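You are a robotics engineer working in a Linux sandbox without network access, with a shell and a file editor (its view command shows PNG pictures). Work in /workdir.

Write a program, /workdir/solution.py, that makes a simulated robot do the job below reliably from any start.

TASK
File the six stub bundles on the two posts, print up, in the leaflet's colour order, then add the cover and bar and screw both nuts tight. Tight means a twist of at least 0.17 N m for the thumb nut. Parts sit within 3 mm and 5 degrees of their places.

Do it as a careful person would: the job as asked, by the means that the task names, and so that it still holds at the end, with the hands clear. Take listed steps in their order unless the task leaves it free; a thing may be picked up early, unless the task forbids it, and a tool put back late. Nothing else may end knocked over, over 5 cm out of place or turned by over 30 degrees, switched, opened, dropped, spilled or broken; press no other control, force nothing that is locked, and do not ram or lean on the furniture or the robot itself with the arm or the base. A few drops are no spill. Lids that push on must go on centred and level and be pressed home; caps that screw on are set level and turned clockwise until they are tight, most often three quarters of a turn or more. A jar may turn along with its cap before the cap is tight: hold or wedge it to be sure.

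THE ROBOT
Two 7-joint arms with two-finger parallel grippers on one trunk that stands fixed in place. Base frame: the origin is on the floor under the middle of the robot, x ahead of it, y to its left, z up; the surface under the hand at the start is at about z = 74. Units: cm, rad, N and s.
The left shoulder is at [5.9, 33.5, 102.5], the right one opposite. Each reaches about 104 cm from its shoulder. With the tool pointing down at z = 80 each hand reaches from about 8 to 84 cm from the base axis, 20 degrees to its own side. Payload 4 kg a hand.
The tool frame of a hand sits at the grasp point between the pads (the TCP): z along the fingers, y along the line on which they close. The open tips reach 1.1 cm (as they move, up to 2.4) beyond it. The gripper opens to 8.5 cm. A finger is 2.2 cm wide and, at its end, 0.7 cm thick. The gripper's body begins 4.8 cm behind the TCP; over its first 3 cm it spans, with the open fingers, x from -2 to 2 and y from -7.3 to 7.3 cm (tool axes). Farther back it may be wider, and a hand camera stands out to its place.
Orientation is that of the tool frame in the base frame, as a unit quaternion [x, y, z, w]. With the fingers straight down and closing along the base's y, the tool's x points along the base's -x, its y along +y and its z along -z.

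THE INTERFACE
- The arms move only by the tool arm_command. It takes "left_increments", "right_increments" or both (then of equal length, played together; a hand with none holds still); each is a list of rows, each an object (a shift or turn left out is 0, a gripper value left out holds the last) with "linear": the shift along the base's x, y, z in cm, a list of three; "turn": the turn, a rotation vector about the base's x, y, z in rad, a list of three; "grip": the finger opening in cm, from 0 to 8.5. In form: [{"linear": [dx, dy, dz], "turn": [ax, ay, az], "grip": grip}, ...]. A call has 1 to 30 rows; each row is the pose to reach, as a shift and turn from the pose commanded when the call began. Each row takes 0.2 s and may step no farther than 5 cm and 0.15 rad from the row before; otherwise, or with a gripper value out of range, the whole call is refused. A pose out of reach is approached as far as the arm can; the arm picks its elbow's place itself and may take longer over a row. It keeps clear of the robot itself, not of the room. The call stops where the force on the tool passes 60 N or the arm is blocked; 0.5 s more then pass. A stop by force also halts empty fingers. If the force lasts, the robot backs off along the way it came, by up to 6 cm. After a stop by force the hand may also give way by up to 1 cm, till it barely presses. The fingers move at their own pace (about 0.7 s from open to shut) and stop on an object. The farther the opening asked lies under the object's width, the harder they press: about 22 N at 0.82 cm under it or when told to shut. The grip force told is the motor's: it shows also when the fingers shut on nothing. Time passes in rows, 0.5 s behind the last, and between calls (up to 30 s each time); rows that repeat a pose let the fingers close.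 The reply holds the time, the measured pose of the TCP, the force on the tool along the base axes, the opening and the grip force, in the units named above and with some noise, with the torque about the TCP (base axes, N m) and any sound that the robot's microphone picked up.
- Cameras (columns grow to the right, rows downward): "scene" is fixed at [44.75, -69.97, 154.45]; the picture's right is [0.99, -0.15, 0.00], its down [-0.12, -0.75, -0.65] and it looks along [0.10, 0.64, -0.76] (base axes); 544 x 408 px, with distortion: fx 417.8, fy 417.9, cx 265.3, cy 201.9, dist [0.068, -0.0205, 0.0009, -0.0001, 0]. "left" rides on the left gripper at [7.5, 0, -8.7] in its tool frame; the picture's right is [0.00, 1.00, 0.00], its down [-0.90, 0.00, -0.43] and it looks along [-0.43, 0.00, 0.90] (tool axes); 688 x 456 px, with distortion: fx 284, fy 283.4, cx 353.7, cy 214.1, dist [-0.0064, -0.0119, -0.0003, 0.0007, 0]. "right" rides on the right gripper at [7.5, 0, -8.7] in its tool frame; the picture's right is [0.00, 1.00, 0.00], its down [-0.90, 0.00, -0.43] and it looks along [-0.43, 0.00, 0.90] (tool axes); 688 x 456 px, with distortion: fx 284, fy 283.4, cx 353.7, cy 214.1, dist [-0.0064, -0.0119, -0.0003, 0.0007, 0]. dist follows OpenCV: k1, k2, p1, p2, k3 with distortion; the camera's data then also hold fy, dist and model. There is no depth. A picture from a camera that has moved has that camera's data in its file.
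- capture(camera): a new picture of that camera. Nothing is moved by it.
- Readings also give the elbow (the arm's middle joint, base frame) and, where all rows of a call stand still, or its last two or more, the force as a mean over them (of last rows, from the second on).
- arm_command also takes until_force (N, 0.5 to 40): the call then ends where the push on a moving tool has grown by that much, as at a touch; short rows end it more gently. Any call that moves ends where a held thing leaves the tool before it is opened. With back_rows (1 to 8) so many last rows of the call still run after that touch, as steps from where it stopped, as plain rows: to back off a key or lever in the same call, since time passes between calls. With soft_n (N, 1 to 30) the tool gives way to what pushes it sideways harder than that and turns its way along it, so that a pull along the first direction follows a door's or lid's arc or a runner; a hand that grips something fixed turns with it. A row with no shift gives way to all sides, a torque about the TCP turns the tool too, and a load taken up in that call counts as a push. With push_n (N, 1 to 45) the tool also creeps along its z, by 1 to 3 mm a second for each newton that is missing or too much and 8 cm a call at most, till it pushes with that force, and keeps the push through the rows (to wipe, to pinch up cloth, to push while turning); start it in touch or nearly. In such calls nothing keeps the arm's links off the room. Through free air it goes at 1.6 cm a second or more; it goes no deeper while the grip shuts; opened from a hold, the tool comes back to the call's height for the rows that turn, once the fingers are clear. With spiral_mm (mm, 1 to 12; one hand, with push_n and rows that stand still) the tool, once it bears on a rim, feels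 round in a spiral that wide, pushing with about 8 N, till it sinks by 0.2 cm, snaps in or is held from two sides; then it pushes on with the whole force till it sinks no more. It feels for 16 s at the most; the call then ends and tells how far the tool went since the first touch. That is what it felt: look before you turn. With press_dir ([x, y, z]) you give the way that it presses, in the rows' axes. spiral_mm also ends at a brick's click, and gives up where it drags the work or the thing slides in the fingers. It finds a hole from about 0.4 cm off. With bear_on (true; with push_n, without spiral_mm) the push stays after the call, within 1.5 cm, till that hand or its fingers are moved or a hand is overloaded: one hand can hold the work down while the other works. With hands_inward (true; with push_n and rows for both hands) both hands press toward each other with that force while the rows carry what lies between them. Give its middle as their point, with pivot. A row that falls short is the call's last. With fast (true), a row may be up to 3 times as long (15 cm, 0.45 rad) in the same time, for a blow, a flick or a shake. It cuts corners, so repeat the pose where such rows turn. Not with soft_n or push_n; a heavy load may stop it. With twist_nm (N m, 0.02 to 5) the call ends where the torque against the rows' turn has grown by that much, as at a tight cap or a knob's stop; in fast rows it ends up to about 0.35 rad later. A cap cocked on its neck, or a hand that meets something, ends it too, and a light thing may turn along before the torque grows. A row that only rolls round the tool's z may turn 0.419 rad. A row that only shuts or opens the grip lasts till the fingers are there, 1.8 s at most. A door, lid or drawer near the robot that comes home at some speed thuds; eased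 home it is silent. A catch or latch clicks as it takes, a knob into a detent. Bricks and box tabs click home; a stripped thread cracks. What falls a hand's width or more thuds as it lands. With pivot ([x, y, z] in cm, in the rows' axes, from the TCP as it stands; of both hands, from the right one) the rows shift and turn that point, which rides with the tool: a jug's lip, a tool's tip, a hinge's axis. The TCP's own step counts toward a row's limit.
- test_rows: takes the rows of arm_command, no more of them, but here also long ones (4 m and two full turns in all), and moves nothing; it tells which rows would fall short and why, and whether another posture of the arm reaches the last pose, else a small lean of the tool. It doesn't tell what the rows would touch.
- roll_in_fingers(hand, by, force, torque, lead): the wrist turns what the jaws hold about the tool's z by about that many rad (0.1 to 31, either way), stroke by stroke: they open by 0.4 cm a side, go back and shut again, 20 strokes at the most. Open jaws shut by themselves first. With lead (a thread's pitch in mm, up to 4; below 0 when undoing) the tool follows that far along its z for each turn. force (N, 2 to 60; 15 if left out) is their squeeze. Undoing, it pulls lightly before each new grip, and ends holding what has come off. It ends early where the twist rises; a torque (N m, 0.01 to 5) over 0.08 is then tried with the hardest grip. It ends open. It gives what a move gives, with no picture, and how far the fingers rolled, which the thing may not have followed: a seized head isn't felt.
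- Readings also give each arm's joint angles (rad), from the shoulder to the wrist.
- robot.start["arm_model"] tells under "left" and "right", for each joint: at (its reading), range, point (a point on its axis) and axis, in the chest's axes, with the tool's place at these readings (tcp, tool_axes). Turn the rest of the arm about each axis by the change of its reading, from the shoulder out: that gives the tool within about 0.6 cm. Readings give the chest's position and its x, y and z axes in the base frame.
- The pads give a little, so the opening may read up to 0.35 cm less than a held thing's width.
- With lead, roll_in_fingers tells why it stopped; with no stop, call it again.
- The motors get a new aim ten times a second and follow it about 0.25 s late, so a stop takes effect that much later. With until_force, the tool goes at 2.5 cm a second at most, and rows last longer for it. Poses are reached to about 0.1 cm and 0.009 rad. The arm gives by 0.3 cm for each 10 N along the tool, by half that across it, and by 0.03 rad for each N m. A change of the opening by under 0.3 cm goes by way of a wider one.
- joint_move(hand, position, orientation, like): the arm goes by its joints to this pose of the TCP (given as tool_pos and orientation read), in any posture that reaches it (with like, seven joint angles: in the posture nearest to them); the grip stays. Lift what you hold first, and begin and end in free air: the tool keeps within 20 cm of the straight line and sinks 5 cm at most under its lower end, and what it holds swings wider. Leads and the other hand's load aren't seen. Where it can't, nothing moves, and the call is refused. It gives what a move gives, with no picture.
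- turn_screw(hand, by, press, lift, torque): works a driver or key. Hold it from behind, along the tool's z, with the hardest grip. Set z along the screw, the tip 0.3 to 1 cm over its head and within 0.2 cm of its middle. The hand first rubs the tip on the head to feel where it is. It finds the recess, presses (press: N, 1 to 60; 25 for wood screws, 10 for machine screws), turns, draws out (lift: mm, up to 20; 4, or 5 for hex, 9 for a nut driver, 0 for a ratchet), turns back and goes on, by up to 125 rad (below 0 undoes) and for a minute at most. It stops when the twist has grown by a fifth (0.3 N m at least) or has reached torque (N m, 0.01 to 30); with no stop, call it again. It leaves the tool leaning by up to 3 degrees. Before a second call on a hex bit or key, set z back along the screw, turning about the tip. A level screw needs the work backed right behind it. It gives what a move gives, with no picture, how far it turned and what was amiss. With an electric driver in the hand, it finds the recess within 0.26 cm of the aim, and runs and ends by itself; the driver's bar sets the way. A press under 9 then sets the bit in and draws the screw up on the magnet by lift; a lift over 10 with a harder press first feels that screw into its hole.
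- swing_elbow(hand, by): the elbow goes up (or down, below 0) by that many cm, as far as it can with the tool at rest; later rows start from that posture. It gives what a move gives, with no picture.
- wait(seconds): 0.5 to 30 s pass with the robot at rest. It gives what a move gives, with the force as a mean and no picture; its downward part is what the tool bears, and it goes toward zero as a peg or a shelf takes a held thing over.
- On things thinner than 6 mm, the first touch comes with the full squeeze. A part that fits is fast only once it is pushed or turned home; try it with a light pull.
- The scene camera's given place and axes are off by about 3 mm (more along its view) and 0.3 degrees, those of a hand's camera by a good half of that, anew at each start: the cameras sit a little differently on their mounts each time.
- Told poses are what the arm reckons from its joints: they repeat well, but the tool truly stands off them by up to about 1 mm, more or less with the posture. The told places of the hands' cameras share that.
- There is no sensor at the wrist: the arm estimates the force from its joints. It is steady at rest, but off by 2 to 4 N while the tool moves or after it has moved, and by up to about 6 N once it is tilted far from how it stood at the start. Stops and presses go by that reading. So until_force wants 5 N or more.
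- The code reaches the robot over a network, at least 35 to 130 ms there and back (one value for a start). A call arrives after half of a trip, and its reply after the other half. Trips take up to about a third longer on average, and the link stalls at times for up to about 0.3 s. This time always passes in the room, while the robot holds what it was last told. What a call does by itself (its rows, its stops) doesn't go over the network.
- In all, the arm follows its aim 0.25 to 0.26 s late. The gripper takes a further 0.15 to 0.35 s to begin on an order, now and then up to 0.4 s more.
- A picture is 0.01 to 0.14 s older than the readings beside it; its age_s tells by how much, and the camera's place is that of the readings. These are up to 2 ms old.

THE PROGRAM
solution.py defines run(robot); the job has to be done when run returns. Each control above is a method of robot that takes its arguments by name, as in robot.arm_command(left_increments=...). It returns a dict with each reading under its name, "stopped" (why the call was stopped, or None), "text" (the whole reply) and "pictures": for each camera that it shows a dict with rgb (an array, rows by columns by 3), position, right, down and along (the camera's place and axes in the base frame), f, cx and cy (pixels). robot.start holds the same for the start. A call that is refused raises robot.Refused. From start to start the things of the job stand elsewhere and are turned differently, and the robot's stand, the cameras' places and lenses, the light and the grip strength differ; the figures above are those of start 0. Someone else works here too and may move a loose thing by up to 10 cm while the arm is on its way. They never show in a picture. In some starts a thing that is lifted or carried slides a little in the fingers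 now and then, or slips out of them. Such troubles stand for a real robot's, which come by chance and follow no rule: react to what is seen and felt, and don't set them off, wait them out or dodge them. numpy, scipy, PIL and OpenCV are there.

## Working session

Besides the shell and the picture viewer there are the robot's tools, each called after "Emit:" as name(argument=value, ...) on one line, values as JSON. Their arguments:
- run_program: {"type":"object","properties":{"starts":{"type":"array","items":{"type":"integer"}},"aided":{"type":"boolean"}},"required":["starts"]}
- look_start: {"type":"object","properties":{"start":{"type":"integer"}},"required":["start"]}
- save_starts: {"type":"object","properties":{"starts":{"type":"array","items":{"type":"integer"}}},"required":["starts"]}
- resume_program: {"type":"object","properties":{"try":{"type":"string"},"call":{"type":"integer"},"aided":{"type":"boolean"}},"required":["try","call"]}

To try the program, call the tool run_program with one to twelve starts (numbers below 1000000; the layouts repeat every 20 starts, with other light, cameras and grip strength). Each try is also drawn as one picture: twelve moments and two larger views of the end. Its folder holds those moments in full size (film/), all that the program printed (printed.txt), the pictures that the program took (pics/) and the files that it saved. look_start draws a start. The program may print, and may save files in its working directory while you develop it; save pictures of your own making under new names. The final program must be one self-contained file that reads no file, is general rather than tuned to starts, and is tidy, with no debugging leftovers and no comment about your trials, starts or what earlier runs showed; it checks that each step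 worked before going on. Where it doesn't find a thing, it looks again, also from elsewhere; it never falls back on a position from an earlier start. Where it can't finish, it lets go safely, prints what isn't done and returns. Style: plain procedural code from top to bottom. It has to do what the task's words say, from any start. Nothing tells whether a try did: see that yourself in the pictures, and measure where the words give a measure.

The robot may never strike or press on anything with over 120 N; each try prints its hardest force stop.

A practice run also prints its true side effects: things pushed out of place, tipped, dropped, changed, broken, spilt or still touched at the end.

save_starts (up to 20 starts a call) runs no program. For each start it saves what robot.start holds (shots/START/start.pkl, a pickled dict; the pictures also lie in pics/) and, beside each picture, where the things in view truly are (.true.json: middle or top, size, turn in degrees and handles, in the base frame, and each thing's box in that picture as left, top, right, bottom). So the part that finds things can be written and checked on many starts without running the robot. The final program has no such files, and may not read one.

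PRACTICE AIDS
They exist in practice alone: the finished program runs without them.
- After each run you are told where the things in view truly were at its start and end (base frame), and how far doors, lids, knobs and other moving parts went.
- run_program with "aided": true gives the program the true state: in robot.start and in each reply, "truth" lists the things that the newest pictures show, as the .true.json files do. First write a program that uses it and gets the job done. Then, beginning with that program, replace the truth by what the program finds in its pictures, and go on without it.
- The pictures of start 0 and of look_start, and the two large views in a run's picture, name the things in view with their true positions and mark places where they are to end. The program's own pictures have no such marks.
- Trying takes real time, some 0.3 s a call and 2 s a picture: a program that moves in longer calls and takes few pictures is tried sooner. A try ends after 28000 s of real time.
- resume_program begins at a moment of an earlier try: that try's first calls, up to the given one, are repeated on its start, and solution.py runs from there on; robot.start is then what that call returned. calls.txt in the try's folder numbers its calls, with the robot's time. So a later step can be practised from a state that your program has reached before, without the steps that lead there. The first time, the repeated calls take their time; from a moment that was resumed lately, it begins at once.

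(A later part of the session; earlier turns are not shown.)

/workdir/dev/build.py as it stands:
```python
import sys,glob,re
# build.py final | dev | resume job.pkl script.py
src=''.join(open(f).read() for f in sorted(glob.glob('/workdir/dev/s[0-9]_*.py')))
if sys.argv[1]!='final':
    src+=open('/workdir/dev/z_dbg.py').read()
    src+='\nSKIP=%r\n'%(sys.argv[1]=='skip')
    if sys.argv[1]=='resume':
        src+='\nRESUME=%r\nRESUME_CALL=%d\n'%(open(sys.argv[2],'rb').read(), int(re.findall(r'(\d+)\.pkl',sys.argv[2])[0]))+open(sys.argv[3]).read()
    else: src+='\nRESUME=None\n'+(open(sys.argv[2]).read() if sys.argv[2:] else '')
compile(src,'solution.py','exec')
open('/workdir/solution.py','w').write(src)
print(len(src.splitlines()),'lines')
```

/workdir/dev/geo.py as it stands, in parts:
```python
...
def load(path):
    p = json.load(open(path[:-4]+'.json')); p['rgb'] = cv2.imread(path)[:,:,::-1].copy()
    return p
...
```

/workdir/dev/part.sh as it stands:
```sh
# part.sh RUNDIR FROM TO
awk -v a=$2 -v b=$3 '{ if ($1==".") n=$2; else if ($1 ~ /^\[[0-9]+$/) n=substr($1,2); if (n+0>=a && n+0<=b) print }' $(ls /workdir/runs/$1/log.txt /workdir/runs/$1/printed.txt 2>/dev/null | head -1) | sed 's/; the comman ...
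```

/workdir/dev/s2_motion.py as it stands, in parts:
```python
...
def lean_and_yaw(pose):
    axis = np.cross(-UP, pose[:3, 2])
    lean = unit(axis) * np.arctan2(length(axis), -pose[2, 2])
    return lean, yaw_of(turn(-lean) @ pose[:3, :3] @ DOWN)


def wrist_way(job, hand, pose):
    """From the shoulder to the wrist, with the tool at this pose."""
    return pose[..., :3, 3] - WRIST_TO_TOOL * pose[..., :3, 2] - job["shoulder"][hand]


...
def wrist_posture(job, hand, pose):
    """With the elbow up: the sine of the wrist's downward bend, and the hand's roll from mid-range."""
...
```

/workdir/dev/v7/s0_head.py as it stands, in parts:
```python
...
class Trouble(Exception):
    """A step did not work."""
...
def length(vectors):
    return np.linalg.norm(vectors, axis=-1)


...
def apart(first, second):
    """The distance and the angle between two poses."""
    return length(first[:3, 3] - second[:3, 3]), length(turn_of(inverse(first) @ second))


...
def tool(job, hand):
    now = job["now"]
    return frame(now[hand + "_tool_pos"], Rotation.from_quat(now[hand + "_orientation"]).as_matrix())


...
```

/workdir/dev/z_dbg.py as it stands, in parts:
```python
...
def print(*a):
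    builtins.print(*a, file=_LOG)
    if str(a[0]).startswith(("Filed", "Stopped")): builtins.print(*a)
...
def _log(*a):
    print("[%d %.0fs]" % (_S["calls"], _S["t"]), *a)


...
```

View /workdir/runs/016_start210/film.png

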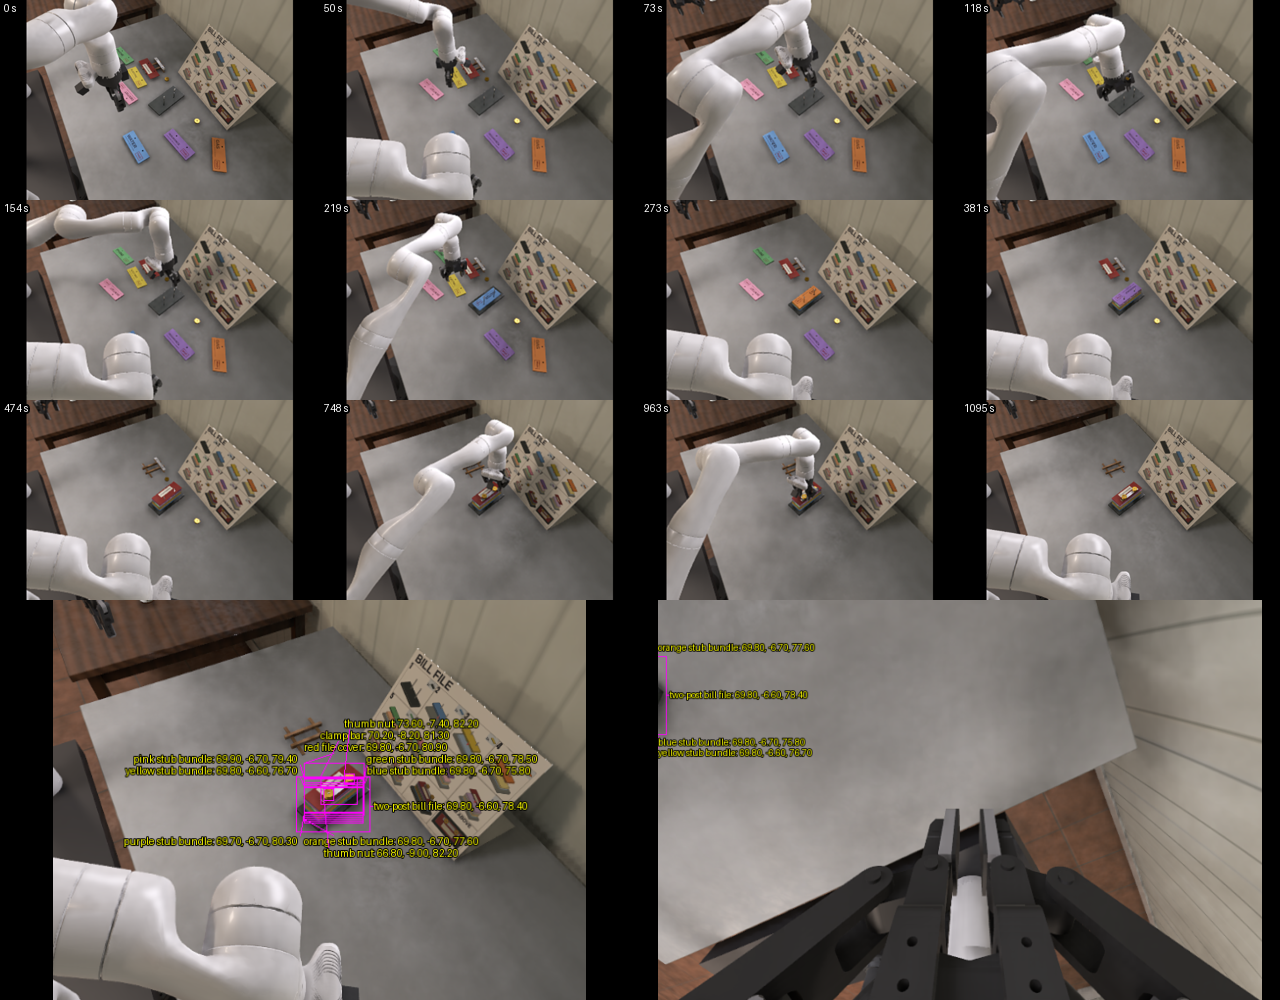

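View /workdir/m1.png

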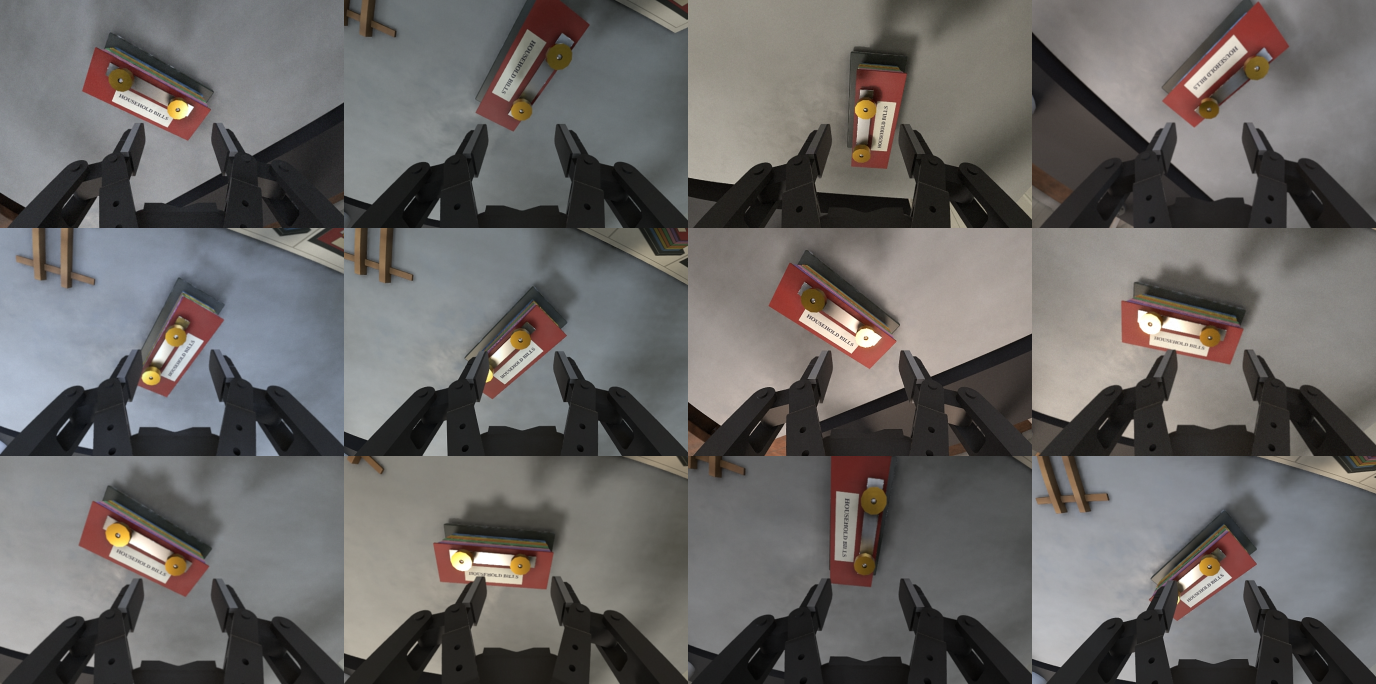

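Emit:
run_program(starts=[212,213,214,215,216,217,218,219,50321,731449,98765,400015], aided=false)

```text
start 212: the program ran to its end; ended at 1060 s after 400 calls; force stops 0; side effects: none; picture: runs/017_start212/film.png
truly, at the start (base frame, cm): two-post bill file middle [65.6, -6.5, 78.4], turned -7.0 degrees; blue stub bundle middle [67.6, -20.8, 74.4], turned -146.0 degrees; yellow stub bundle middle [54.8, 17.0, 74.4], turned 109.0 degrees; orange stub bundle middle [57.1, -41.1, 74.4], turned 101.0 degrees; green stub bundle middle [79.6, 27.7, 74.4], turned -159.0 degrees; pink stub bundle middle [40.0, 33.0, 74.4], turned 124.0 degrees; purple stub bundle middle [42.8, -17.9, 74.4], turned 27.0 degrees; red file cover middle [71.7, 12.0, 75.3], turned -90.0 degrees; clamp bar middle [78.8, 12.0, 75.4], turned -90.0 degrees; thumb nut middle [69.4, -53.5, 74.7], turned -148.0 degrees; thumb nut middle [67.5, -33.5, 74.7], turned 130.0 degrees; cover rest middle [74.5, 12.0, 74.6], turned -90.0 degrees
truly, at the end (base frame, cm): two-post bill file middle [65.6, -6.4, 78.4], turned -7.0 degrees; blue stub bundle middle [65.6, -6.4, 75.8], turned -7.0 degrees; yellow stub bundle middle [65.7, -6.4, 76.7], turned -7.0 degrees; orange stub bundle middle [65.5, -6.5, 77.6], turned -7.0 degrees; green stub bundle middle [65.6, -6.5, 78.5], turned -7.0 degrees; pink stub bundle middle [65.6, -6.5, 79.4], turned -7.0 degrees; purple stub bundle middle [65.6, -6.4, 80.3], turned -7.0 degrees; red file cover middle [65.5, -6.5, 80.9], turned -8.0 degrees; clamp bar middle [65.8, -4.9, 81.3], turned -8.0 degrees; thumb nut middle [62.3, -4.4, 82.2], turned 156.0 degrees; thumb nut middle [69.3, -5.3, 82.2], turned -14.0 degrees
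pink: it left the fingers
Filed blue, yellow, orange, green, pink, purple, the cover and the bar; both nuts are tight.

start 213: the program ran to its end; ended at 1138 s after 333 calls; force stops 0; side effects: none; picture: runs/017_start213/film.png
truly, at the start (base frame, cm): two-post bill file middle [63.9, 3.2, 78.4], turned -118.0 degrees; blue stub bundle middle [50.3, -29.5, 74.4], turned -42.0 degrees; yellow stub bundle middle [64.0, 24.9, 74.4], turned -95.0 degrees; orange stub bundle middle [70.8, -24.1, 74.4], turned -90.0 degrees; green stub bundle middle [58.2, 37.2, 74.4], turned -180.0 degrees; pink stub bundle middle [45.4, 20.5, 74.4], turned -87.0 degrees; purple stub bundle middle [47.4, -3.0, 74.4], turned 89.0 degrees; red file cover middle [73.2, 26.4, 75.3], turned -83.0 degrees; clamp bar middle [80.3, 27.3, 75.4], turned -83.0 degrees; thumb nut middle [57.7, -18.2, 74.7], turned -88.0 degrees; thumb nut middle [62.2, -29.0, 74.7], turned -163.0 degrees; cover rest middle [76.0, 26.8, 74.6], turned -83.0 degrees; filing leaflet middle [92.7, -3.0, 87.3], turned -88.0 degrees
truly, at the end (base frame, cm): two-post bill file middle [63.9, 3.2, 78.4], turned -118.0 degrees; blue stub bundle middle [63.9, 3.3, 75.8], turned -118.0 degrees; yellow stub bundle middle [63.9, 3.2, 76.7], turned -118.0 degrees; orange stub bundle middle [63.9, 3.2, 77.6], turned -119.0 degrees; green stub bundle middle [64.0, 3.3, 78.5], turned -119.0 degrees; pink stub bundle middle [63.9, 3.2, 79.4], turned -118.0 degrees; purple stub bundle middle [63.9, 3.2, 80.3], turned -118.0 degrees; red file cover middle [63.9, 3.1, 80.9], turned -118.0 degrees; clamp bar middle [65.3, 2.4, 81.3], turned -118.0 degrees; thumb nut middle [63.6, -0.6,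 82.2], turned 97.0 degrees; thumb nut middle [67.0, 5.5, 82.2], turned 0.0 degrees
Filed blue, yellow, orange, green, pink, purple, the cover and the bar; both nuts are tight.

start 214: the program ran to its end; ended at 1005 s after 377 calls; force stops 0; side effects: none; picture: runs/017_start214/film.png
truly, at the start (base frame, cm): two-post bill file middle [60.8, -1.9, 78.4], turned -159.0 degrees; blue stub bundle middle [47.0, -28.2, 74.4], turned 169.0 degrees; yellow stub bundle middle [80.3, 1.5, 74.4], turned -92.0 degrees; orange stub bundle middle [78.0, -26.1, 74.4], turned 88.0 degrees; green stub bundle middle [48.9, 25.7, 74.4], turned 129.0 degrees; pink stub bundle middle [72.1, 42.1, 74.4], turned 17.0 degrees; purple stub bundle middle [65.4, -18.5, 74.4], turned 51.0 degrees; red file cover middle [66.5, 19.5, 75.3], turned -88.0 degrees; clamp bar middle [73.6, 19.8, 75.4], turned -88.0 degrees; thumb nut middle [66.2, -34.3, 74.7], turned -7.0 degrees; thumb nut middle [68.7, -29.4, 74.7], turned -137.0 degrees; cover rest middle [69.3, 19.6, 74.6], turned -88.0 degrees
truly, at the end (base frame, cm): two-post bill file middle [60.7, -1.9, 78.4], turned -159.0 degrees; blue stub bundle middle [60.8, -1.9, 75.8], turned -159.0 degrees; yellow stub bundle middle [60.8, -1.9, 76.7], turned -159.0 degrees; orange stub bundle middle [60.7, -1.9, 77.6], turned -159.0 degrees; green stub bundle middle [60.7, -2.0, 78.5], turned -159.0 degrees; pink stub bundle middle [60.7, -2.0, 79.4], turned -159.0 degrees; purple stub bundle middle [60.8, -2.0, 80.3], turned -159.0 degrees; red file cover middle [60.8, -2.0, 80.9], turned -159.0 degrees; clamp bar middle [61.4, -3.4, 81.3], turned -159.0 degrees; thumb nut middle [64.6, -2.2,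 82.2], turned -104.0 degrees; thumb nut middle [58.0, -4.7, 82.2], turned 58.0 degrees
orange: it left the fingers
Filed blue, yellow, orange, green, pink, purple, the cover and the bar; both nuts are tight.

start 215: the program ran to its end; ended at 1055 s after 367 calls; force stops 0; side effects: none; picture: runs/017_start215/film.png
truly, at the start (base frame, cm): two-post bill file middle [70.7, 3.2, 78.4], turned 30.0 degrees; blue stub bundle middle [43.0, -29.0, 74.4], turned 164.0 degrees; yellow stub bundle middle [74.1, 35.8, 74.4], turned -171.0 degrees; orange stub bundle middle [70.1, -23.5, 74.4], turned 65.0 degrees; green stub bundle middle [43.7, 28.1, 74.4], turned 166.0 degrees; pink stub bundle middle [48.0, 14.0, 74.4], turned -166.0 degrees; purple stub bundle middle [47.7, -7.4, 74.4], turned 14.0 degrees; red file cover middle [73.6, 21.5, 75.3], turned -103.0 degrees; clamp bar middle [80.5, 20.0, 75.4], turned -103.0 degrees; thumb nut middle [58.4, -15.4, 74.7], turned 135.0 degrees; thumb nut middle [59.1, -31.7, 74.7], turned 175.0 degrees
truly, at the end (base frame, cm): two-post bill file middle [70.7, 3.2, 78.4], turned 30.0 degrees; blue stub bundle middle [70.7, 3.2, 75.8], turned 30.0 degrees; yellow stub bundle middle [70.7, 3.1, 76.7], turned 30.0 degrees; orange stub bundle middle [70.7, 3.1, 77.6], turned 30.0 degrees; green stub bundle middle [70.7, 3.1, 78.5], turned 29.0 degrees; pink stub bundle middle [70.7, 3.1, 79.4], turned 30.0 degrees; purple stub bundle middle [70.7, 3.1, 80.3], turned 29.0 degrees; red file cover middle [70.7, 3.1, 80.9], turned 29.0 degrees; clamp bar middle [69.9, 4.6, 81.3], turned -151.0 degrees; thumb nut middle [66.8, 2.9, 82.2], turned 15.0 degrees; thumb nut middle [72.9,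 6.3, 82.2], turned 36.0 degrees
Filed blue, yellow, orange, green, pink, purple, the cover and the bar; both nuts are tight.

start 216: the program ran to its end; ended at 1090 s after 439 calls; force stops 0; side effects: none; picture: runs/017_start216/film.png
truly, at the start (base frame, cm): two-post bill file middle [48.3, -14.7, 78.4], turned 55.0 degrees; blue stub bundle middle [51.1, -43.3, 74.4], turned 85.0 degrees; yellow stub bundle middle [61.3, 13.0, 74.4], turned -101.0 degrees; orange stub bundle middle [75.6, -33.5, 74.4], turned -67.0 degrees; green stub bundle middle [60.2, 37.4, 74.4], turned 179.0 degrees; pink stub bundle middle [42.3, 7.0, 74.4], turned -151.0 degrees; purple stub bundle middle [66.3, -8.5, 74.4], turned -117.0 degrees; red file cover middle [71.0, 19.9, 75.3], turned -93.0 degrees; clamp bar middle [78.1, 19.5, 75.4], turned -93.0 degrees; thumb nut middle [62.8, -24.2, 74.7], turned -136.0 degrees; thumb nut middle [58.2, -35.6, 74.7], turned -118.0 degrees; cover rest middle [73.8, 19.8, 74.6], turned -93.0 degrees
truly, at the end (base frame, cm): two-post bill file middle [48.3, -14.7, 78.4], turned 55.0 degrees; blue stub bundle middle [48.3, -14.8, 75.8], turned 55.0 degrees; yellow stub bundle middle [48.2, -14.8, 76.7], turned 55.0 degrees; orange stub bundle middle [48.3, -14.7, 77.6], turned 55.0 degrees; green stub bundle middle [48.3, -14.8, 78.5], turned 55.0 degrees; pink stub bundle middle [48.2, -14.8, 79.4], turned 55.0 degrees; purple stub bundle middle [48.2, -14.7, 80.3], turned 55.0 degrees; red file cover middle [48.2, -14.8, 80.9], turned 55.0 degrees; clamp bar middle [47.0, -13.8, 81.3], turned -126.0 degrees; thumb nut middle [49.0, -10.9, 82.2], turned 79.0 degrees; thumb nut middle [45.0,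 -16.7, 82.2], turned 158.0 degrees
blue: it left the fingers
blue: it left the fingers
orange: it slid in the fingers
orange: it left the fingers
bar: it left the fingers
Filed blue, yellow, orange, green, pink, purple, the cover and the bar; both nuts are tight.

start 217: the program ran to its end; ended at 933 s after 284 calls; force stops 0; side effects: none; picture: runs/017_start217/film.png
truly, at the start (base frame, cm): two-post bill file middle [62.6, 6.4, 78.4], turned -175.0 degrees; blue stub bundle middle [75.3, -17.0, 74.4], turned -91.0 degrees; yellow stub bundle middle [62.1, 21.6, 74.4], turned -87.0 degrees; orange stub bundle middle [46.9, 4.3, 74.4], turned 102.0 degrees; green stub bundle middle [48.8, 43.9, 74.4], turned 115.0 degrees; pink stub bundle middle [47.0, 22.6, 74.4], turned -96.0 degrees; purple stub bundle middle [53.2, -8.9, 74.4], turned 6.0 degrees; red file cover middle [73.1, 29.9, 75.3], turned -64.0 degrees; clamp bar middle [79.4, 33.0, 75.4], turned -64.0 degrees; thumb nut middle [77.7, -32.1, 74.7], turned -98.0 degrees; thumb nut middle [69.9, 18.3, 74.7], turned -72.0 degrees
truly, at the end (base frame, cm): two-post bill file middle [62.6, 6.4, 78.4], turned -175.0 degrees; blue stub bundle middle [62.7, 6.4, 75.8], turned -175.0 degrees; yellow stub bundle middle [62.6, 6.4, 76.7], turned -176.0 degrees; orange stub bundle middle [62.6, 6.3, 77.6], turned -176.0 degrees; green stub bundle middle [62.6, 6.3, 78.5], turned -175.0 degrees; pink stub bundle middle [62.6, 6.3, 79.4], turned -176.0 degrees; purple stub bundle middle [62.6, 6.3, 80.3], turned -175.0 degrees; red file cover middle [62.7, 6.3, 80.9], turned -176.0 degrees; clamp bar middle [62.8, 4.7, 81.3], turned 4.0 degrees; thumb nut middle [66.3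, 5.1, 82.2], turned -177.0 degrees; thumb nut middle [59.3, 4.5, 82.2], turned 75.0 degrees
Filed blue, yellow, orange, green, pink, purple, the cover and the bar; both nuts are tight.

start 218: the program ran to its end; ended at 1020 s after 370 calls; force stops 0; side effects: none; picture: runs/017_start218/film.png
truly, at the start (base frame, cm): two-post bill file middle [62.3, -25.6, 78.4], turned -91.0 degrees; blue stub bundle middle [37.7, -50.1, 74.4], turned -77.0 degrees; yellow stub bundle middle [64.0, -3.6, 74.4], turned -97.0 degrees; orange stub bundle middle [71.9, -45.4, 74.4], turned -92.0 degrees; green stub bundle middle [59.3, 15.9, 74.4], turned -58.0 degrees; pink stub bundle middle [52.6, -3.1, 74.4], turned 94.0 degrees; purple stub bundle middle [42.9, -25.7, 74.4], turned -169.0 degrees; red file cover middle [77.1, -2.0, 75.3], turned -104.0 degrees; clamp bar middle [84.0, -3.7, 75.4], turned -104.0 degrees; thumb nut middle [73.9, -17.6, 74.7], turned 113.0 degrees; thumb nut middle [76.6, -25.4, 74.7], turned -73.0 degrees
truly, at the end (base frame, cm): two-post bill file middle [62.4, -25.6, 78.4], turned -91.0 degrees; blue stub bundle middle [62.5, -25.5, 75.8], turned -91.0 degrees; yellow stub bundle middle [62.3, -25.6, 76.7], turned -91.0 degrees; orange stub bundle middle [62.3, -25.6, 77.6], turned -91.0 degrees; green stub bundle middle [62.4, -25.6, 78.5], turned -91.0 degrees; pink stub bundle middle [62.5, -25.5, 79.4], turned -91.0 degrees; purple stub bundle middle [62.4, -25.7, 80.3], turned -91.0 degrees; red file cover middle [62.4, -25.6, 80.9], turned -91.0 degrees; clamp bar middle [63.9, -25.6, 81.3], turned -91.0 degrees; thumb nut middle [64.0, -22.1, 82.2], turned -7.0 degrees; thumb nut middle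 [63.9, -29.1, 82.2], turned 91.0 degrees
orange: the fingers did not close on it
bar: it jammed on the posts
Filed blue, yellow, orange, green, pink, purple, the cover and the bar; both nuts are tight.

start 219: the program ran to its end; ended at 1195 s after 342 calls; force stops 0; side effects: none; picture: runs/017_start219/film.png
truly, at the start (base frame, cm): two-post bill file middle [61.4, -8.2, 78.4], turned -93.0 degrees; blue stub bundle middle [62.5, -43.4, 74.4], turned 82.0 degrees; yellow stub bundle middle [82.0, 25.3, 74.4], turned 55.0 degrees; orange stub bundle middle [61.4, -29.1, 74.4], turned -4.0 degrees; green stub bundle middle [49.9, 34.6, 74.4], turned 88.0 degrees; pink stub bundle middle [78.5, -12.4, 74.4], turned -90.0 degrees; purple stub bundle middle [44.3, -2.0, 74.4], turned 71.0 degrees; red file cover middle [59.0, 20.0, 75.3], turned -92.0 degrees; clamp bar middle [66.1, 19.8, 75.4], turned -92.0 degrees; thumb nut middle [63.3, 6.3, 74.7], turned 26.0 degrees; thumb nut middle [40.2, -34.7, 74.7], turned 123.0 degrees; cover rest middle [61.8, 19.9, 74.6], turned -92.0 degrees
truly, at the end (base frame, cm): two-post bill file middle [61.5, -8.2, 78.4], turned -93.0 degrees; blue stub bundle middle [61.5, -8.2, 75.8], turned -93.0 degrees; yellow stub bundle middle [61.5, -8.2, 76.7], turned -93.0 degrees; orange stub bundle middle [61.5, -8.2, 77.6], turned -93.0 degrees; green stub bundle middle [61.6, -8.2, 78.5], turned -93.0 degrees; pink stub bundle middle [61.5, -8.1, 79.4], turned -93.0 degrees; purple stub bundle middle [61.6, -8.1, 80.3], turned -93.0 degrees; red file cover middle [61.6, -8.2, 80.9], turned -93.0 degrees; clamp bar middle [63.1, -8.3, 81.3], turned -93.0 degrees; thumb nut middle [63.3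, -4.7, 82.2], turned -84.0 degrees
Filed blue, yellow, orange, green, pink, purple, the cover and the bar; both nuts are tight.

start 50321: the program ran to its end; ended at 1002 s after 348 calls; force stops 0; side effects: none; picture: runs/017_start50321/film.png
truly, at the start (base frame, cm): two-post bill file middle [72.0, -9.6, 78.4], turned 168.0 degrees; blue stub bundle middle [34.5, -34.0, 74.4], turned 37.0 degrees; yellow stub bundle middle [56.9, 11.9, 74.4], turned -86.0 degrees; orange stub bundle middle [68.5, -23.9, 74.4], turned -33.0 degrees; green stub bundle middle [59.9, 32.3, 74.4], turned -66.0 degrees; pink stub bundle middle [43.4, 12.4, 74.4], turned -75.0 degrees; purple stub bundle middle [46.0, -9.2, 74.4], turned -161.0 degrees; red file cover middle [71.6, 15.8, 75.3], turned -96.0 degrees; clamp bar middle [78.6, 15.0, 75.4], turned -96.0 degrees; thumb nut middle [57.8, -39.6, 74.7], turned 72.0 degrees; thumb nut middle [69.6, -37.8, 74.7], turned -121.0 degrees
truly, at the end (base frame, cm): two-post bill file middle [72.0, -9.6, 78.4], turned 168.0 degrees; blue stub bundle middle [72.0, -9.6, 75.8], turned 168.0 degrees; yellow stub bundle middle [71.9, -9.6, 76.7], turned 168.0 degrees; orange stub bundle middle [72.1, -9.7, 77.6], turned 167.0 degrees; green stub bundle middle [72.0, -9.6, 78.5], turned 168.0 degrees; pink stub bundle middle [71.9, -9.6, 79.4], turned 168.0 degrees; purple stub bundle middle [72.0, -9.6, 80.3], turned 169.0 degrees; red file cover middle [72.0, -9.6, 80.9], turned 168.0 degrees; clamp bar middle [71.6, -11.2, 81.3], turned 168.0 degrees; thumb nut middle [68.2, -10.5, 82.2], turned -87.0 degrees; thumb nut middle [75.0, -11.9, 82.2], turned -96.0 degrees
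yellow: a finger came down on something
Filed blue, yellow, orange, green, pink, purple, the cover and the bar; both nuts are tight.

start 731449: the program ran to its end; ended at 1132 s after 366 calls; force stops 0; side effects: none; picture: runs/017_start731449/film.png
truly, at the start (base frame, cm): two-post bill file middle [70.0, -12.6, 78.4], turned -80.0 degrees; blue stub bundle middle [44.6, -45.1, 74.4], turned 179.0 degrees; yellow stub bundle middle [49.8, -13.7, 74.4], turned 158.0 degrees; orange stub bundle middle [70.3, -43.5, 74.4], turned -80.0 degrees; green stub bundle middle [71.7, 31.1, 74.4], turned 144.0 degrees; pink stub bundle middle [64.8, 7.3, 74.4], turned -84.0 degrees; purple stub bundle middle [60.1, -37.2, 74.4], turned -95.0 degrees; red file cover middle [82.2, 11.1, 75.3], turned -123.0 degrees; clamp bar middle [88.1, 7.2, 75.4], turned -123.0 degrees; thumb nut middle [52.8, -28.4, 74.7], turned 33.0 degrees; thumb nut middle [56.5, -23.8, 74.7], turned 176.0 degrees
truly, at the end (base frame, cm): two-post bill file middle [70.0, -12.6, 78.4], turned -81.0 degrees; blue stub bundle middle [70.0, -12.7, 75.8], turned -81.0 degrees; yellow stub bundle middle [70.0, -12.7, 76.7], turned -80.0 degrees; orange stub bundle middle [70.1, -12.6, 77.6], turned -81.0 degrees; green stub bundle middle [70.1, -12.6, 78.5], turned -81.0 degrees; pink stub bundle middle [70.1, -12.6, 79.4], turned -81.0 degrees; purple stub bundle middle [70.1, -12.6, 80.3], turned -81.0 degrees; red file cover middle [70.0, -12.6, 80.9], turned -81.0 degrees; clamp bar middle [71.6, -12.4, 81.3], turned -81.0 degrees; thumb nut middle [72.1, -15.8, 82.2], turned -158.0 degrees; thumb nut middle [71.0, -8.9, 82.2], turned 62.0 degrees
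Filed blue, yellow, orange, green, pink, purple, the cover and the bar; both nuts are tight.

start 98765: the program ran to its end; ended at 1059 s after 395 calls; force stops 0; side effects: none; picture: runs/017_start98765/film.png
truly, at the start (base frame, cm): two-post bill file middle [70.2, -7.8, 78.4], turned -24.0 degrees; blue stub bundle middle [66.2, -57.9, 74.4], turned -99.0 degrees; yellow stub bundle middle [65.5, 13.2, 74.4], turned -77.0 degrees; orange stub bundle middle [66.7, -33.9, 74.4], turned -85.0 degrees; green stub bundle middle [53.3, 34.9, 74.4], turned -1.0 degrees; pink stub bundle middle [50.6, 4.6, 74.4], turned -177.0 degrees; purple stub bundle middle [46.9, -17.1, 74.4], turned -74.0 degrees; red file cover middle [75.7, 16.8, 75.3], turned -89.0 degrees; clamp bar middle [82.8, 17.0, 75.4], turned -89.0 degrees; thumb nut middle [75.6, -22.5, 74.7], turned 55.0 degrees; thumb nut middle [77.2, -33.0, 74.7], turned 49.0 degrees
truly, at the end (base frame, cm): two-post bill file middle [70.3, -7.8, 78.4], turned -24.0 degrees; blue stub bundle middle [70.3, -7.7, 75.8], turned -24.0 degrees; yellow stub bundle middle [70.3, -7.8, 76.7], turned -24.0 degrees; orange stub bundle middle [70.3, -7.7, 77.6], turned -23.0 degrees; green stub bundle middle [70.3, -7.7, 78.5], turned -23.0 degrees; pink stub bundle middle [70.3, -7.8, 79.4], turned -24.0 degrees; purple stub bundle middle [70.2, -7.8, 80.3], turned -23.0 degrees; red file cover middle [70.3, -7.7, 80.9], turned -24.0 degrees; clamp bar middle [70.9, -6.4, 81.3], turned 156.0 degrees; thumb nut middle [67.7, -4.9, 82.2], turned -56.0 degrees; thumb nut middle [74.1, -7.7, 82.2], turned -109.0 degrees
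blue: a finger came down on something
cover: the fingers did not close on it
cover: the fingers did not close on it
Filed blue, yellow, orange, green, pink, purple, the cover and the bar; both nuts are tight.

start 400015: the program ran to its end; ended at 117 s after 58 calls; force stops 0; side effects: none; picture: runs/017_start400015/film.png
truly, at the start (base frame, cm): two-post bill file middle [70.7, 3.2, 78.4], turned 30.0 degrees; blue stub bundle middle [43.0, -29.0, 74.4], turned 164.0 degrees; yellow stub bundle middle [74.1, 35.8, 74.4], turned -171.0 degrees; orange stub bundle middle [70.1, -23.5, 74.4], turned 65.0 degrees; green stub bundle middle [43.7, 28.1, 74.4], turned 166.0 degrees; pink stub bundle middle [48.0, 14.0, 74.4], turned -166.0 degrees; purple stub bundle middle [47.7, -7.4, 74.4], turned 14.0 degrees; red file cover middle [73.6, 21.5, 75.3], turned -103.0 degrees; clamp bar middle [80.5, 20.0, 75.4], turned -103.0 degrees; thumb nut middle [58.4, -15.4, 74.7], turned 135.0 degrees; thumb nut middle [59.1, -31.7, 74.7], turned 175.0 degrees
truly, at the end (base frame, cm): two-post bill file middle [70.7, 3.2, 78.4], turned 30.0 degrees; blue stub bundle middle [43.0, -29.0, 74.4], turned 164.0 degrees; yellow stub bundle middle [74.1, 35.8, 74.4], turned -171.0 degrees; orange stub bundle middle [70.1, -23.5, 74.4], turned 65.0 degrees; green stub bundle middle [43.7, 28.1, 74.4], turned 166.0 degrees; pink stub bundle middle [48.0, 14.0, 74.4], turned -166.0 degrees; purple stub bundle middle [47.7, -7.4, 74.4], turned 14.0 degrees; red file cover middle [73.6, 21.5, 75.3], turned -103.0 degrees; clamp bar middle [80.5, 20.0, 75.4], turned -103.0 degrees; thumb nut middle [58.4, -15.4, 74.7], turned 135.0 degrees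; thumb nut middle [59.1, -31.7, 74.7], turned 175.0 degrees
Stopped: the left arm fell short of its goal. Not on the file: blue, green, orange, pink, purple, yellow, cover, bar, first nut, second nut. Nuts not tight: 2.
```

View /workdir/runs/016_start210/pics/003_right.png

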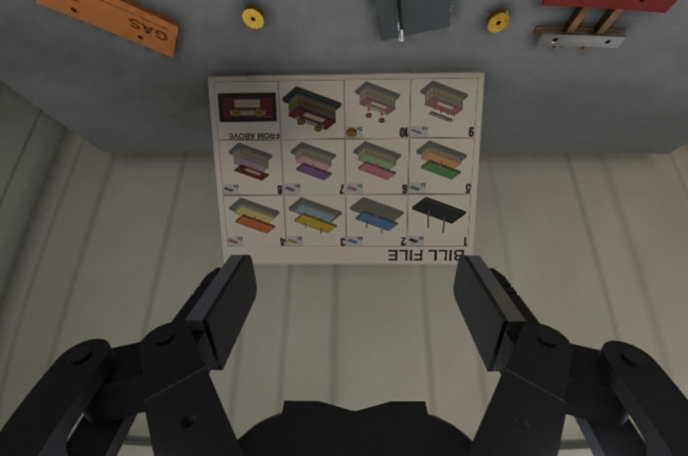

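```bash
cd /workdir; tail -12 runs/017_start400015/calls.txt; ls runs/017_start400015/pics | grep png | tail -4; cd dev; cat > x8.py <<'E'

def add_part(job, name):
    raise Trouble("enough")
_travel = travel
def travel(job, hand, goal, grip=None):
    try:
        _travel(job, hand, goal, grip)
    finally:
        _log("TRAVEL", hand, goal[:3, 3], np.degrees(lean_and_yaw(goal)[0]), "yaw %.2f" % lean_and_yaw(goal)[1], "off %.2f %.3f" % apart(tool(job, hand), goal), "way %.1f" % length(wrist_way(job, hand, goal)), "posture %.2f %.2f" % wrist_posture(job, hand, goal), np.array(job["now"][hand + "_joint angles"]), job["now"][hand + "_elbow"])
E
python build.py skip x8.py; python - <<'E'
import cv2,glob,numpy as np,re
fs=sorted(glob.glob(f'/workdir/runs/017_start219/pics/*.png'),key=lambda f:int(re.findall(r'(\d+)_\w+\.png',f)[0]))
a=cv2.imread(fs[-1]); b=cv2.imread(sorted(glob.glob('/workdir/runs/017_start219/film/*'))[-1]); b=cv2.resize(b,(608,456))
cv2.imwrite('/workdir/m1.png',np.hstack([a,b]))
E
```

```text
47 83.5 s capture
48 85.5 s arm_command
49 90.4 s arm_command
50 95.2 s arm_command
51 96.5 s arm_command
52 96.6 s capture
53 98.7 s arm_command
54 98.7 s capture
55 101.0 s arm_command
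56 101.0 s capture
57 113.5 s arm_command
58 116.6 s arm_command
058_right.png
065_left.png
067_left.png
069_left.png
1964 lines
```

View /workdir/m1.png

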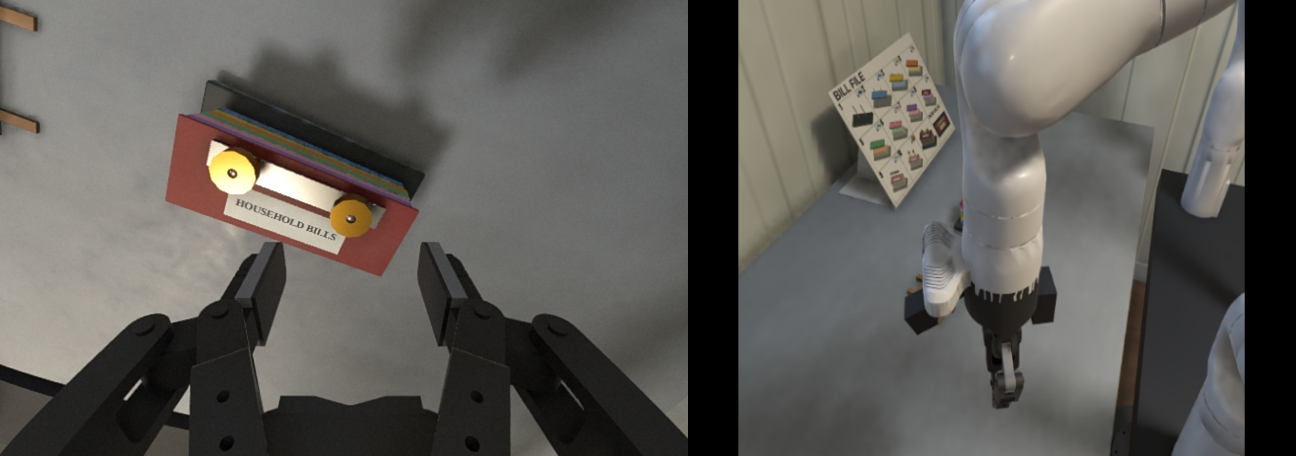

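Emit:
run_program(starts=[400015], aided=true)

```text
start 400015: the program ran to its end; ended at 122 s after 58 calls; force stops 0; side effects: none; picture: runs/018_start400015/film.png
truly, at the start (base frame, cm): two-post bill file middle [70.7, 3.2, 78.4], turned 30.0 degrees; blue stub bundle middle [43.0, -29.0, 74.4], turned 164.0 degrees; yellow stub bundle middle [74.1, 35.8, 74.4], turned -171.0 degrees; orange stub bundle middle [70.1, -23.5, 74.4], turned 65.0 degrees; green stub bundle middle [43.7, 28.1, 74.4], turned 166.0 degrees; pink stub bundle middle [48.0, 14.0, 74.4], turned -166.0 degrees; purple stub bundle middle [47.7, -7.4, 74.4], turned 14.0 degrees; red file cover middle [73.6, 21.5, 75.3], turned -103.0 degrees; clamp bar middle [80.5, 20.0, 75.4], turned -103.0 degrees; thumb nut middle [58.4, -15.4, 74.7], turned 135.0 degrees; thumb nut middle [59.1, -31.7, 74.7], turned 175.0 degrees
truly, at the end (base frame, cm): two-post bill file middle [70.7, 3.2, 78.4], turned 30.0 degrees; blue stub bundle middle [43.0, -29.0, 74.4], turned 164.0 degrees; yellow stub bundle middle [74.1, 35.8, 74.4], turned -171.0 degrees; orange stub bundle middle [70.1, -23.5, 74.4], turned 65.0 degrees; green stub bundle middle [43.7, 28.1, 74.4], turned 166.0 degrees; pink stub bundle middle [48.0, 14.0, 74.4], turned -166.0 degrees; purple stub bundle middle [47.7, -7.4, 74.4], turned 14.0 degrees; red file cover middle [73.6, 21.5, 75.3], turned -103.0 degrees; clamp bar middle [80.5, 20.0, 75.4], turned -103.0 degrees; thumb nut middle [58.4, -15.4, 74.7], turned 135.0 degrees; thumb nut middle [59.1, -31.7, 74.7], turned 175.0 degrees
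Stopped: the left arm fell short of its goal. Not on the file: blue, green, orange, pink, purple, yellow, cover, bar, first nut, second nut. Nuts not tight: 2.
```

```bash
cd /workdir/dev; bash part.sh 018_start400015 55 60 | cut -c1-200; grep -A1 "\. 57" ../runs/018_start400015/log.txt | cut -c100-400; grep "TRAVEL" ../runs/018_start400015/log.txt | tail -3
```

```text
. 55 travel>travel l [52.04, 38.0, 105.99] w8.52 g0 F[-0.8, -0.5, -0.7] Tz0.02 q7=1.90 100.4s  
[55 100s] TRAVEL left [ 52.  38. 106.] [ 0. -0.  0.] yaw 0.60 off 0.04 0.004 way 57.7 posture 0.99 -2.65 [ 2.28 -0.89  1.44  1.38  0.9   1.79  1.9 ] [27.78, 56.7, 129.6]
[56 100s] sighting blue (43.09 -29.00 74.96 y164.0 t0.0) 0.6s
[56 100s] sighting green (43.65 28.24 74.83 y166.5 t0.0) 0.3s
[56 100s] sighting orange (70.26 -23.37 74.82 y65.6 t0.1) 0.5s
[56 100s] sighting pink (47.98 14.10 74.99 y-165.3 t0.0) 0.3s
[56 100s] sighting purple (47.82 -7.23 74.89 y14.0 t0.0) 0.2s
[56 100s] sighting yellow (74.00 35.88 75.03 y-171.2 t0.1) 0.3s
[56 100s] sighting cover (73.56 21.74 75.43 y-102.4 t0.1) 0.3s
[56 100s] sighting bar (80.49 20.13 75.70 y77.4 t0.0) 11.4s
[56 100s] sighting first nut (58.50 -15.27 75.40 y4.6 t0.0) 0.9s
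[56 100s] sighting second nut (59.18 -31.74 75.42 y-0.0 t0.0) 1.2s
. 57 travel>travel l [67.8, 12.56, 92.36] w8.52 g0 F[-0.3, -1.0, 0.6] Tz0.02 q7=1.59 118.8s  
[57 119s] TRAVEL left [72.3   5.31 88.45] [-0.79 -1.9   0.  ] yaw 0.81 off 9.38 0.047 way 72.7 posture 1.00 -1.94 [ 3.06 -1.23  1.63  0.84  1.29  1.73  1.59] [45.5, 34.78, 117.1]
Stopped: the left arm fell short of its goal. Not on the file: blue, green, orange, pink, purple, yellow, cover, bar, first nut, second nut. Nuts not tight: 2.
. 58 travel>travel l [35.95, 49.02, 102.5] w8.52 g0 F[-0.2, -0.3, -0.6] Tz-0.20 q7=0.64 121.8s  
[58 122s] TRAVEL left [ 35.99  49.   102.48] [ 0. -0.  0.] yaw 2.04 off 0.05 0.003 way 46.0 posture 0.94 -1.59 [ 1.61 -0.82  1.24  1.85  0.77  1.62  0.64] [8.11, 63.4, 131.5]
[58 122s] END

ure 1.00 -1.94 [ 3.06 -1.23  1.63  0.84  1.29  1.73  1.59] [45.5, 34.78, 117.1]
[55 100s] TRAVEL left [ 52.  38. 106.] [ 0. -0.  0.] yaw 0.60 off 0.04 0.004 way 57.7 posture 0.99 -2.65 [ 2.28 -0.89  1.44  1.38  0.9   1.79  1.9 ] [27.78, 56.7, 129.6]
[57 119s] TRAVEL left [72.3   5.31 88.45] [-0.79 -1.9   0.  ] yaw 0.81 off 9.38 0.047 way 72.7 posture 1.00 -1.94 [ 3.06 -1.23  1.63  0.84  1.29  1.73  1.59] [45.5, 34.78, 117.1]
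[58 122s] TRAVEL left [ 35.99  49.   102.48] [ 0. -0.  0.] yaw 2.04 off 0.05 0.003 way 46.0 posture 0.94 -1.59 [ 1.61 -0.82  1.24  1.85  0.77  1.62  0.64] [8.11, 63.4, 131.5]
```

```bash
cd /workdir/dev; grep "TRAVEL left" ../runs/018_start400015/log.txt | sed -E 's/ [0-9]+s\] TRAVEL left//; s/\] \[[^]]*\] yaw/] yaw/; s/off.*way/way/' | cut -c1-150; python - <<'E'
import pickle,glob,numpy as np,re
np.set_printoptions(precision=2,suppress=True,linewidth=200)
d=pickle.load(open('/workdir/shots/0/start.pkl','rb'))
for h in('left','right'): print(h,d['arm_model'][h]['range'])
for h in('left','right'):
    Q=np.array([pickle.load(open(f'/workdir/shots/{s}/start.pkl','rb'))[h+'_joint angles'] for s in range(20)]); print(h,Q.min(0),Q.max(0))
for run in sorted(glob.glob('/workdir/runs/01[0-4]_*')):
    fs=sorted(glob.glob(run+'/view_*.pkl'),key=lambda f:int(re.findall(r'(\d+)\.pkl',f)[0]))[:150]
    if not fs: continue
    N=[pickle.load(open(f,'rb'))['now'] for f in fs]; out=''
    for h in('left','right'):
        Q=np.array([n[h+'_joint angles'] for n in N]); E=np.array([n[h+'_elbow'] for n in N])
        if np.abs(Q[:,0]).max()>1.7: out+=' %s q1 %.1f..%.1f q2min %.1f q3 %.1f..%.1f elbow z %.0f'%(h,Q[:,0].min(),Q[:,0].max(),Q[:,1].min(),Q[:,2].min(),Q[:,2].max(),E[:,2].min())
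    if out: print(run[-12:],out)
E
```

```text
[1 [ 35.99  49.   102.48] yaw 1.38 way 46.0 posture 0.94 -2.25 [ 1.49 -0.55  1.47  1.85  0.55  1.39  1.61] [5.41, 54.31, 138.79]
[11 [ 64.  14. 104.] yaw 0.05 way 63.8 posture 0.96 -2.73 [ 2.95 -0.89  1.8   1.08  1.02  1.58  2.24] [37.98, 37.8, 129.4]
[13 [ 41.  14. 108.] yaw 0.00 way 54.0 posture 0.99 -2.64 [ 2.68 -0.63  1.52  1.54  0.63  1.62  2.01] [28.19, 42.71, 136.89]
[15 [ 52.  38. 106.] yaw 0.60 way 57.7 posture 0.99 -2.65 [ 2.27 -0.74  1.66  1.38  0.74  1.65  2.04] [24.89, 53.6, 134.01]
[17 [60.  26.  77.9] yaw 0.60 way 54.8 posture 0.73 -2.41 [ 2.69 -1.15  2.03  1.5   1.08  1.19  1.68] [41.02, 48.29, 120.21]
[20 [42.62 18.42 86.92] yaw 1.01 way 42.3 posture 0.69 -1.75 [ 2.71 -0.76  1.93  1.97  0.85  1.04  0.95] [32.58, 43.8, 133.29]
[22 [57.87 14.48 95.42] yaw 1.21 way 60.0 posture 0.95 -1.58 [ 2.93 -0.87  2.02  1.27  0.77  1.44  1.08] [37.51, 38.19, 129.89]
[24 [51.68 12.22 86.92] yaw 2.71 way 52.5 posture 0.81 -0.00 [ 3.03 -0.78  2.29  1.59  0.65  1.07 -0.49] [35.3, 34.61, 132.6]
[26 [53.23  5.5  95.42] yaw -2.17 way 59.7 posture 0.95 1.50 [ 3.06 -1.01  1.73  1.29  0.99  1.59 -2.15] [41.37, 34.71, 125.32]
[28 [41.41 16.34 86.92] yaw -2.07 way 42.1 posture 0.69 1.51 [ 2.71 -0.95  1.68  1.99  1.03  1.25 -2.5 ] [37.31, 46.11, 127.4]
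[30 [ 35.99  49.   102.48] yaw -0.25 way 46.0 posture 0.94 2.40 [ 1.48 -0.32  1.71  1.85  0.33  1.26 -2.75] [6.1, 45.61, 142.7]
[51 [ 64.  14. 104.] yaw 0.05 way 63.8 posture 0.96 -2.73 [ 2.95 -1.05  1.45  1.09  1.32  1.78  2.14] [41.79, 38.89, 123.79]
[53 [ 41.  14. 108.] yaw 0.00 way 54.0 posture 0.99 -2.64 [ 2.71 -0.77  1.35  1.54  0.76  1.74  1.86] [32.72, 43.99, 133.12]
[55 [ 52.  38. 106.] yaw 0.60 way 57.7 posture 0.99 -2.65 [ 2.28 -0.89  1.44  1.38  0.9   1.79  1.9 ] [27.78, 56.7, 129.6]
[57 [72.3   5.31 88.45] yaw 0.81 way 72.7 posture 1.00 -1.94 [ 3.06 -1.23  1.63  0.84  1.29  1.73  1.59] [45.5, 34.78, 117.1]
[58 [ 35.99  49.   102.48] yaw 2.04 way 46.0 posture 0.94 -1.59 [ 1.61 -0.82  1.24  1.85  0.77  1.62  0.64] [8.11, 63.4, 131.5]
left [[-3.05433, 3.05433], [-2.19911, 2.19911], [-3.05433, 3.05433], [0.03491, 2.53073], [-3.05433, 3.05433], [-2.04204, 2.04204], [-3.05433, 3.05433]]
right [[-3.05433, 3.05433], [-2.19911, 2.19911], [-3.05433, 3.05433], [0.03491, 2.53073], [-3.05433, 3.05433], [-2.04204, 2.04204], [-3.05433, 3.05433]]
left [-0.58  0.2  -1.27  1.26 -0.41  1.27 -2.79] [0.66 0.75 1.1  1.61 0.71 1.55 2.83]
right [-0.85  0.26 -1.48  1.27 -0.48  1.32 -2.69] [0.67 0.58 1.18 1.61 0.56 1.6  2.58]
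```

```bash
cd /workdir/dev; python - <<'E'
import pickle,glob,numpy as np,re
np.set_printoptions(precision=2,suppress=True,linewidth=200)
A={'left':[],'right':[]};B={'left':[],'right':[]}
for run in sorted(glob.glob('/workdir/runs/01[0-4]_*')):
    fs=sorted(glob.glob(run+'/view_*.pkl'),key=lambda f:int(re.findall(r'(\d+)\.pkl',f)[0]))
    for f in fs:
        n=pickle.load(open(f,'rb'))['now']
        for h in A:
            p=n[h+'_tool_pos']; (A if abs(p[0]-36)<1 and abs(abs(p[1])-49)<1 else B)[h].append(n[h+'_joint angles']+p)
for h in A:
    for nm,X in(('park',A),('work',B)):
        Q=np.array(X[h]); print(h,nm,len(Q)); print(np.percentile(Q[:,:7],[0,2,50,98,100],0))
    Q=np.array(B[h]); print(Q[Q[:,1].argsort()[:3]])
E
```

```text
left park 4398
[[-1.54  0.1  -1.56  1.79 -0.61  1.21 -2.32]
 [-0.81  0.1  -0.35  1.81 -0.22  1.21 -1.38]
 [ 0.21  0.12  0.8   1.84 -0.09  1.22  1.6 ]
 [ 0.61  0.22  1.34  1.85  0.04  1.25  2.6 ]
 [ 0.69  0.62  1.83  1.85  0.54  1.49  2.61]]
left work 3272
[[-0.97 -0.18 -1.54  0.24 -1.54  0.31 -2.35]
 [-0.33  0.2  -0.77  0.29 -0.75  0.67 -1.38]
 [ 0.43  0.66  0.41  1.34 -0.21  1.31  2.02]
 [ 1.22  1.28  1.1   2.14  0.55  1.68  2.97]
 [ 1.48  1.39  1.6   2.42  0.98  1.84  3.06]]
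[[-0.81 -0.18 -0.99  2.42 -0.21  0.84  1.18 22.88 26.33 91.57]
 [ 0.79 -0.03  0.55  2.23  0.02  0.93 -0.05 30.11 27.22 94.91]
 [ 0.84 -0.03  0.6   2.24  0.02  0.93 -0.03 30.15 27.16 94.89]]
right park 3272
[[-1.55  0.1  -1.72  1.78 -0.25  1.21 -2.35]
 [-1.54  0.1  -1.56  1.79 -0.17  1.21 -1.54]
 [-0.47  0.14  0.03  1.82 -0.    1.22  1.72]
 [ 0.53  0.53  1.19  1.85  0.54  1.38  2.59]
 [ 0.64  0.69  1.4   1.85  0.68  1.5   2.6 ]]
right work 4398
[[-1.21 -0.03 -1.78  0.22 -1.33  0.31 -2.95]
 [-0.79  0.21 -1.63  0.28 -0.43  0.61 -2.09]
 [ 0.2   0.81 -0.24  1.25  0.17  1.3   0.68]
 [ 1.07  1.3   0.85  2.05  1.16  1.73  2.95]
 [ 1.3   1.45  1.33  2.27  1.31  1.87  3.06]]
[[  0.38  -0.03  -0.09   2.22  -0.     0.95  -1.49  27.7  -21.94  95.45]
 [  0.25  -0.02  -0.03   2.21  -0.     0.96  -1.49  29.48 -25.88  95.46]
 [  0.23  -0.02  -0.06   2.21  -0.     0.96  -1.49  29.62 -25.81  95.43]]
```

Emit:
save_starts(starts=[400015])

```text
shots/400015: start.pkl, pics/000_scene.true.json, pics/000_right.true.json, pics/000_left.true.json
```

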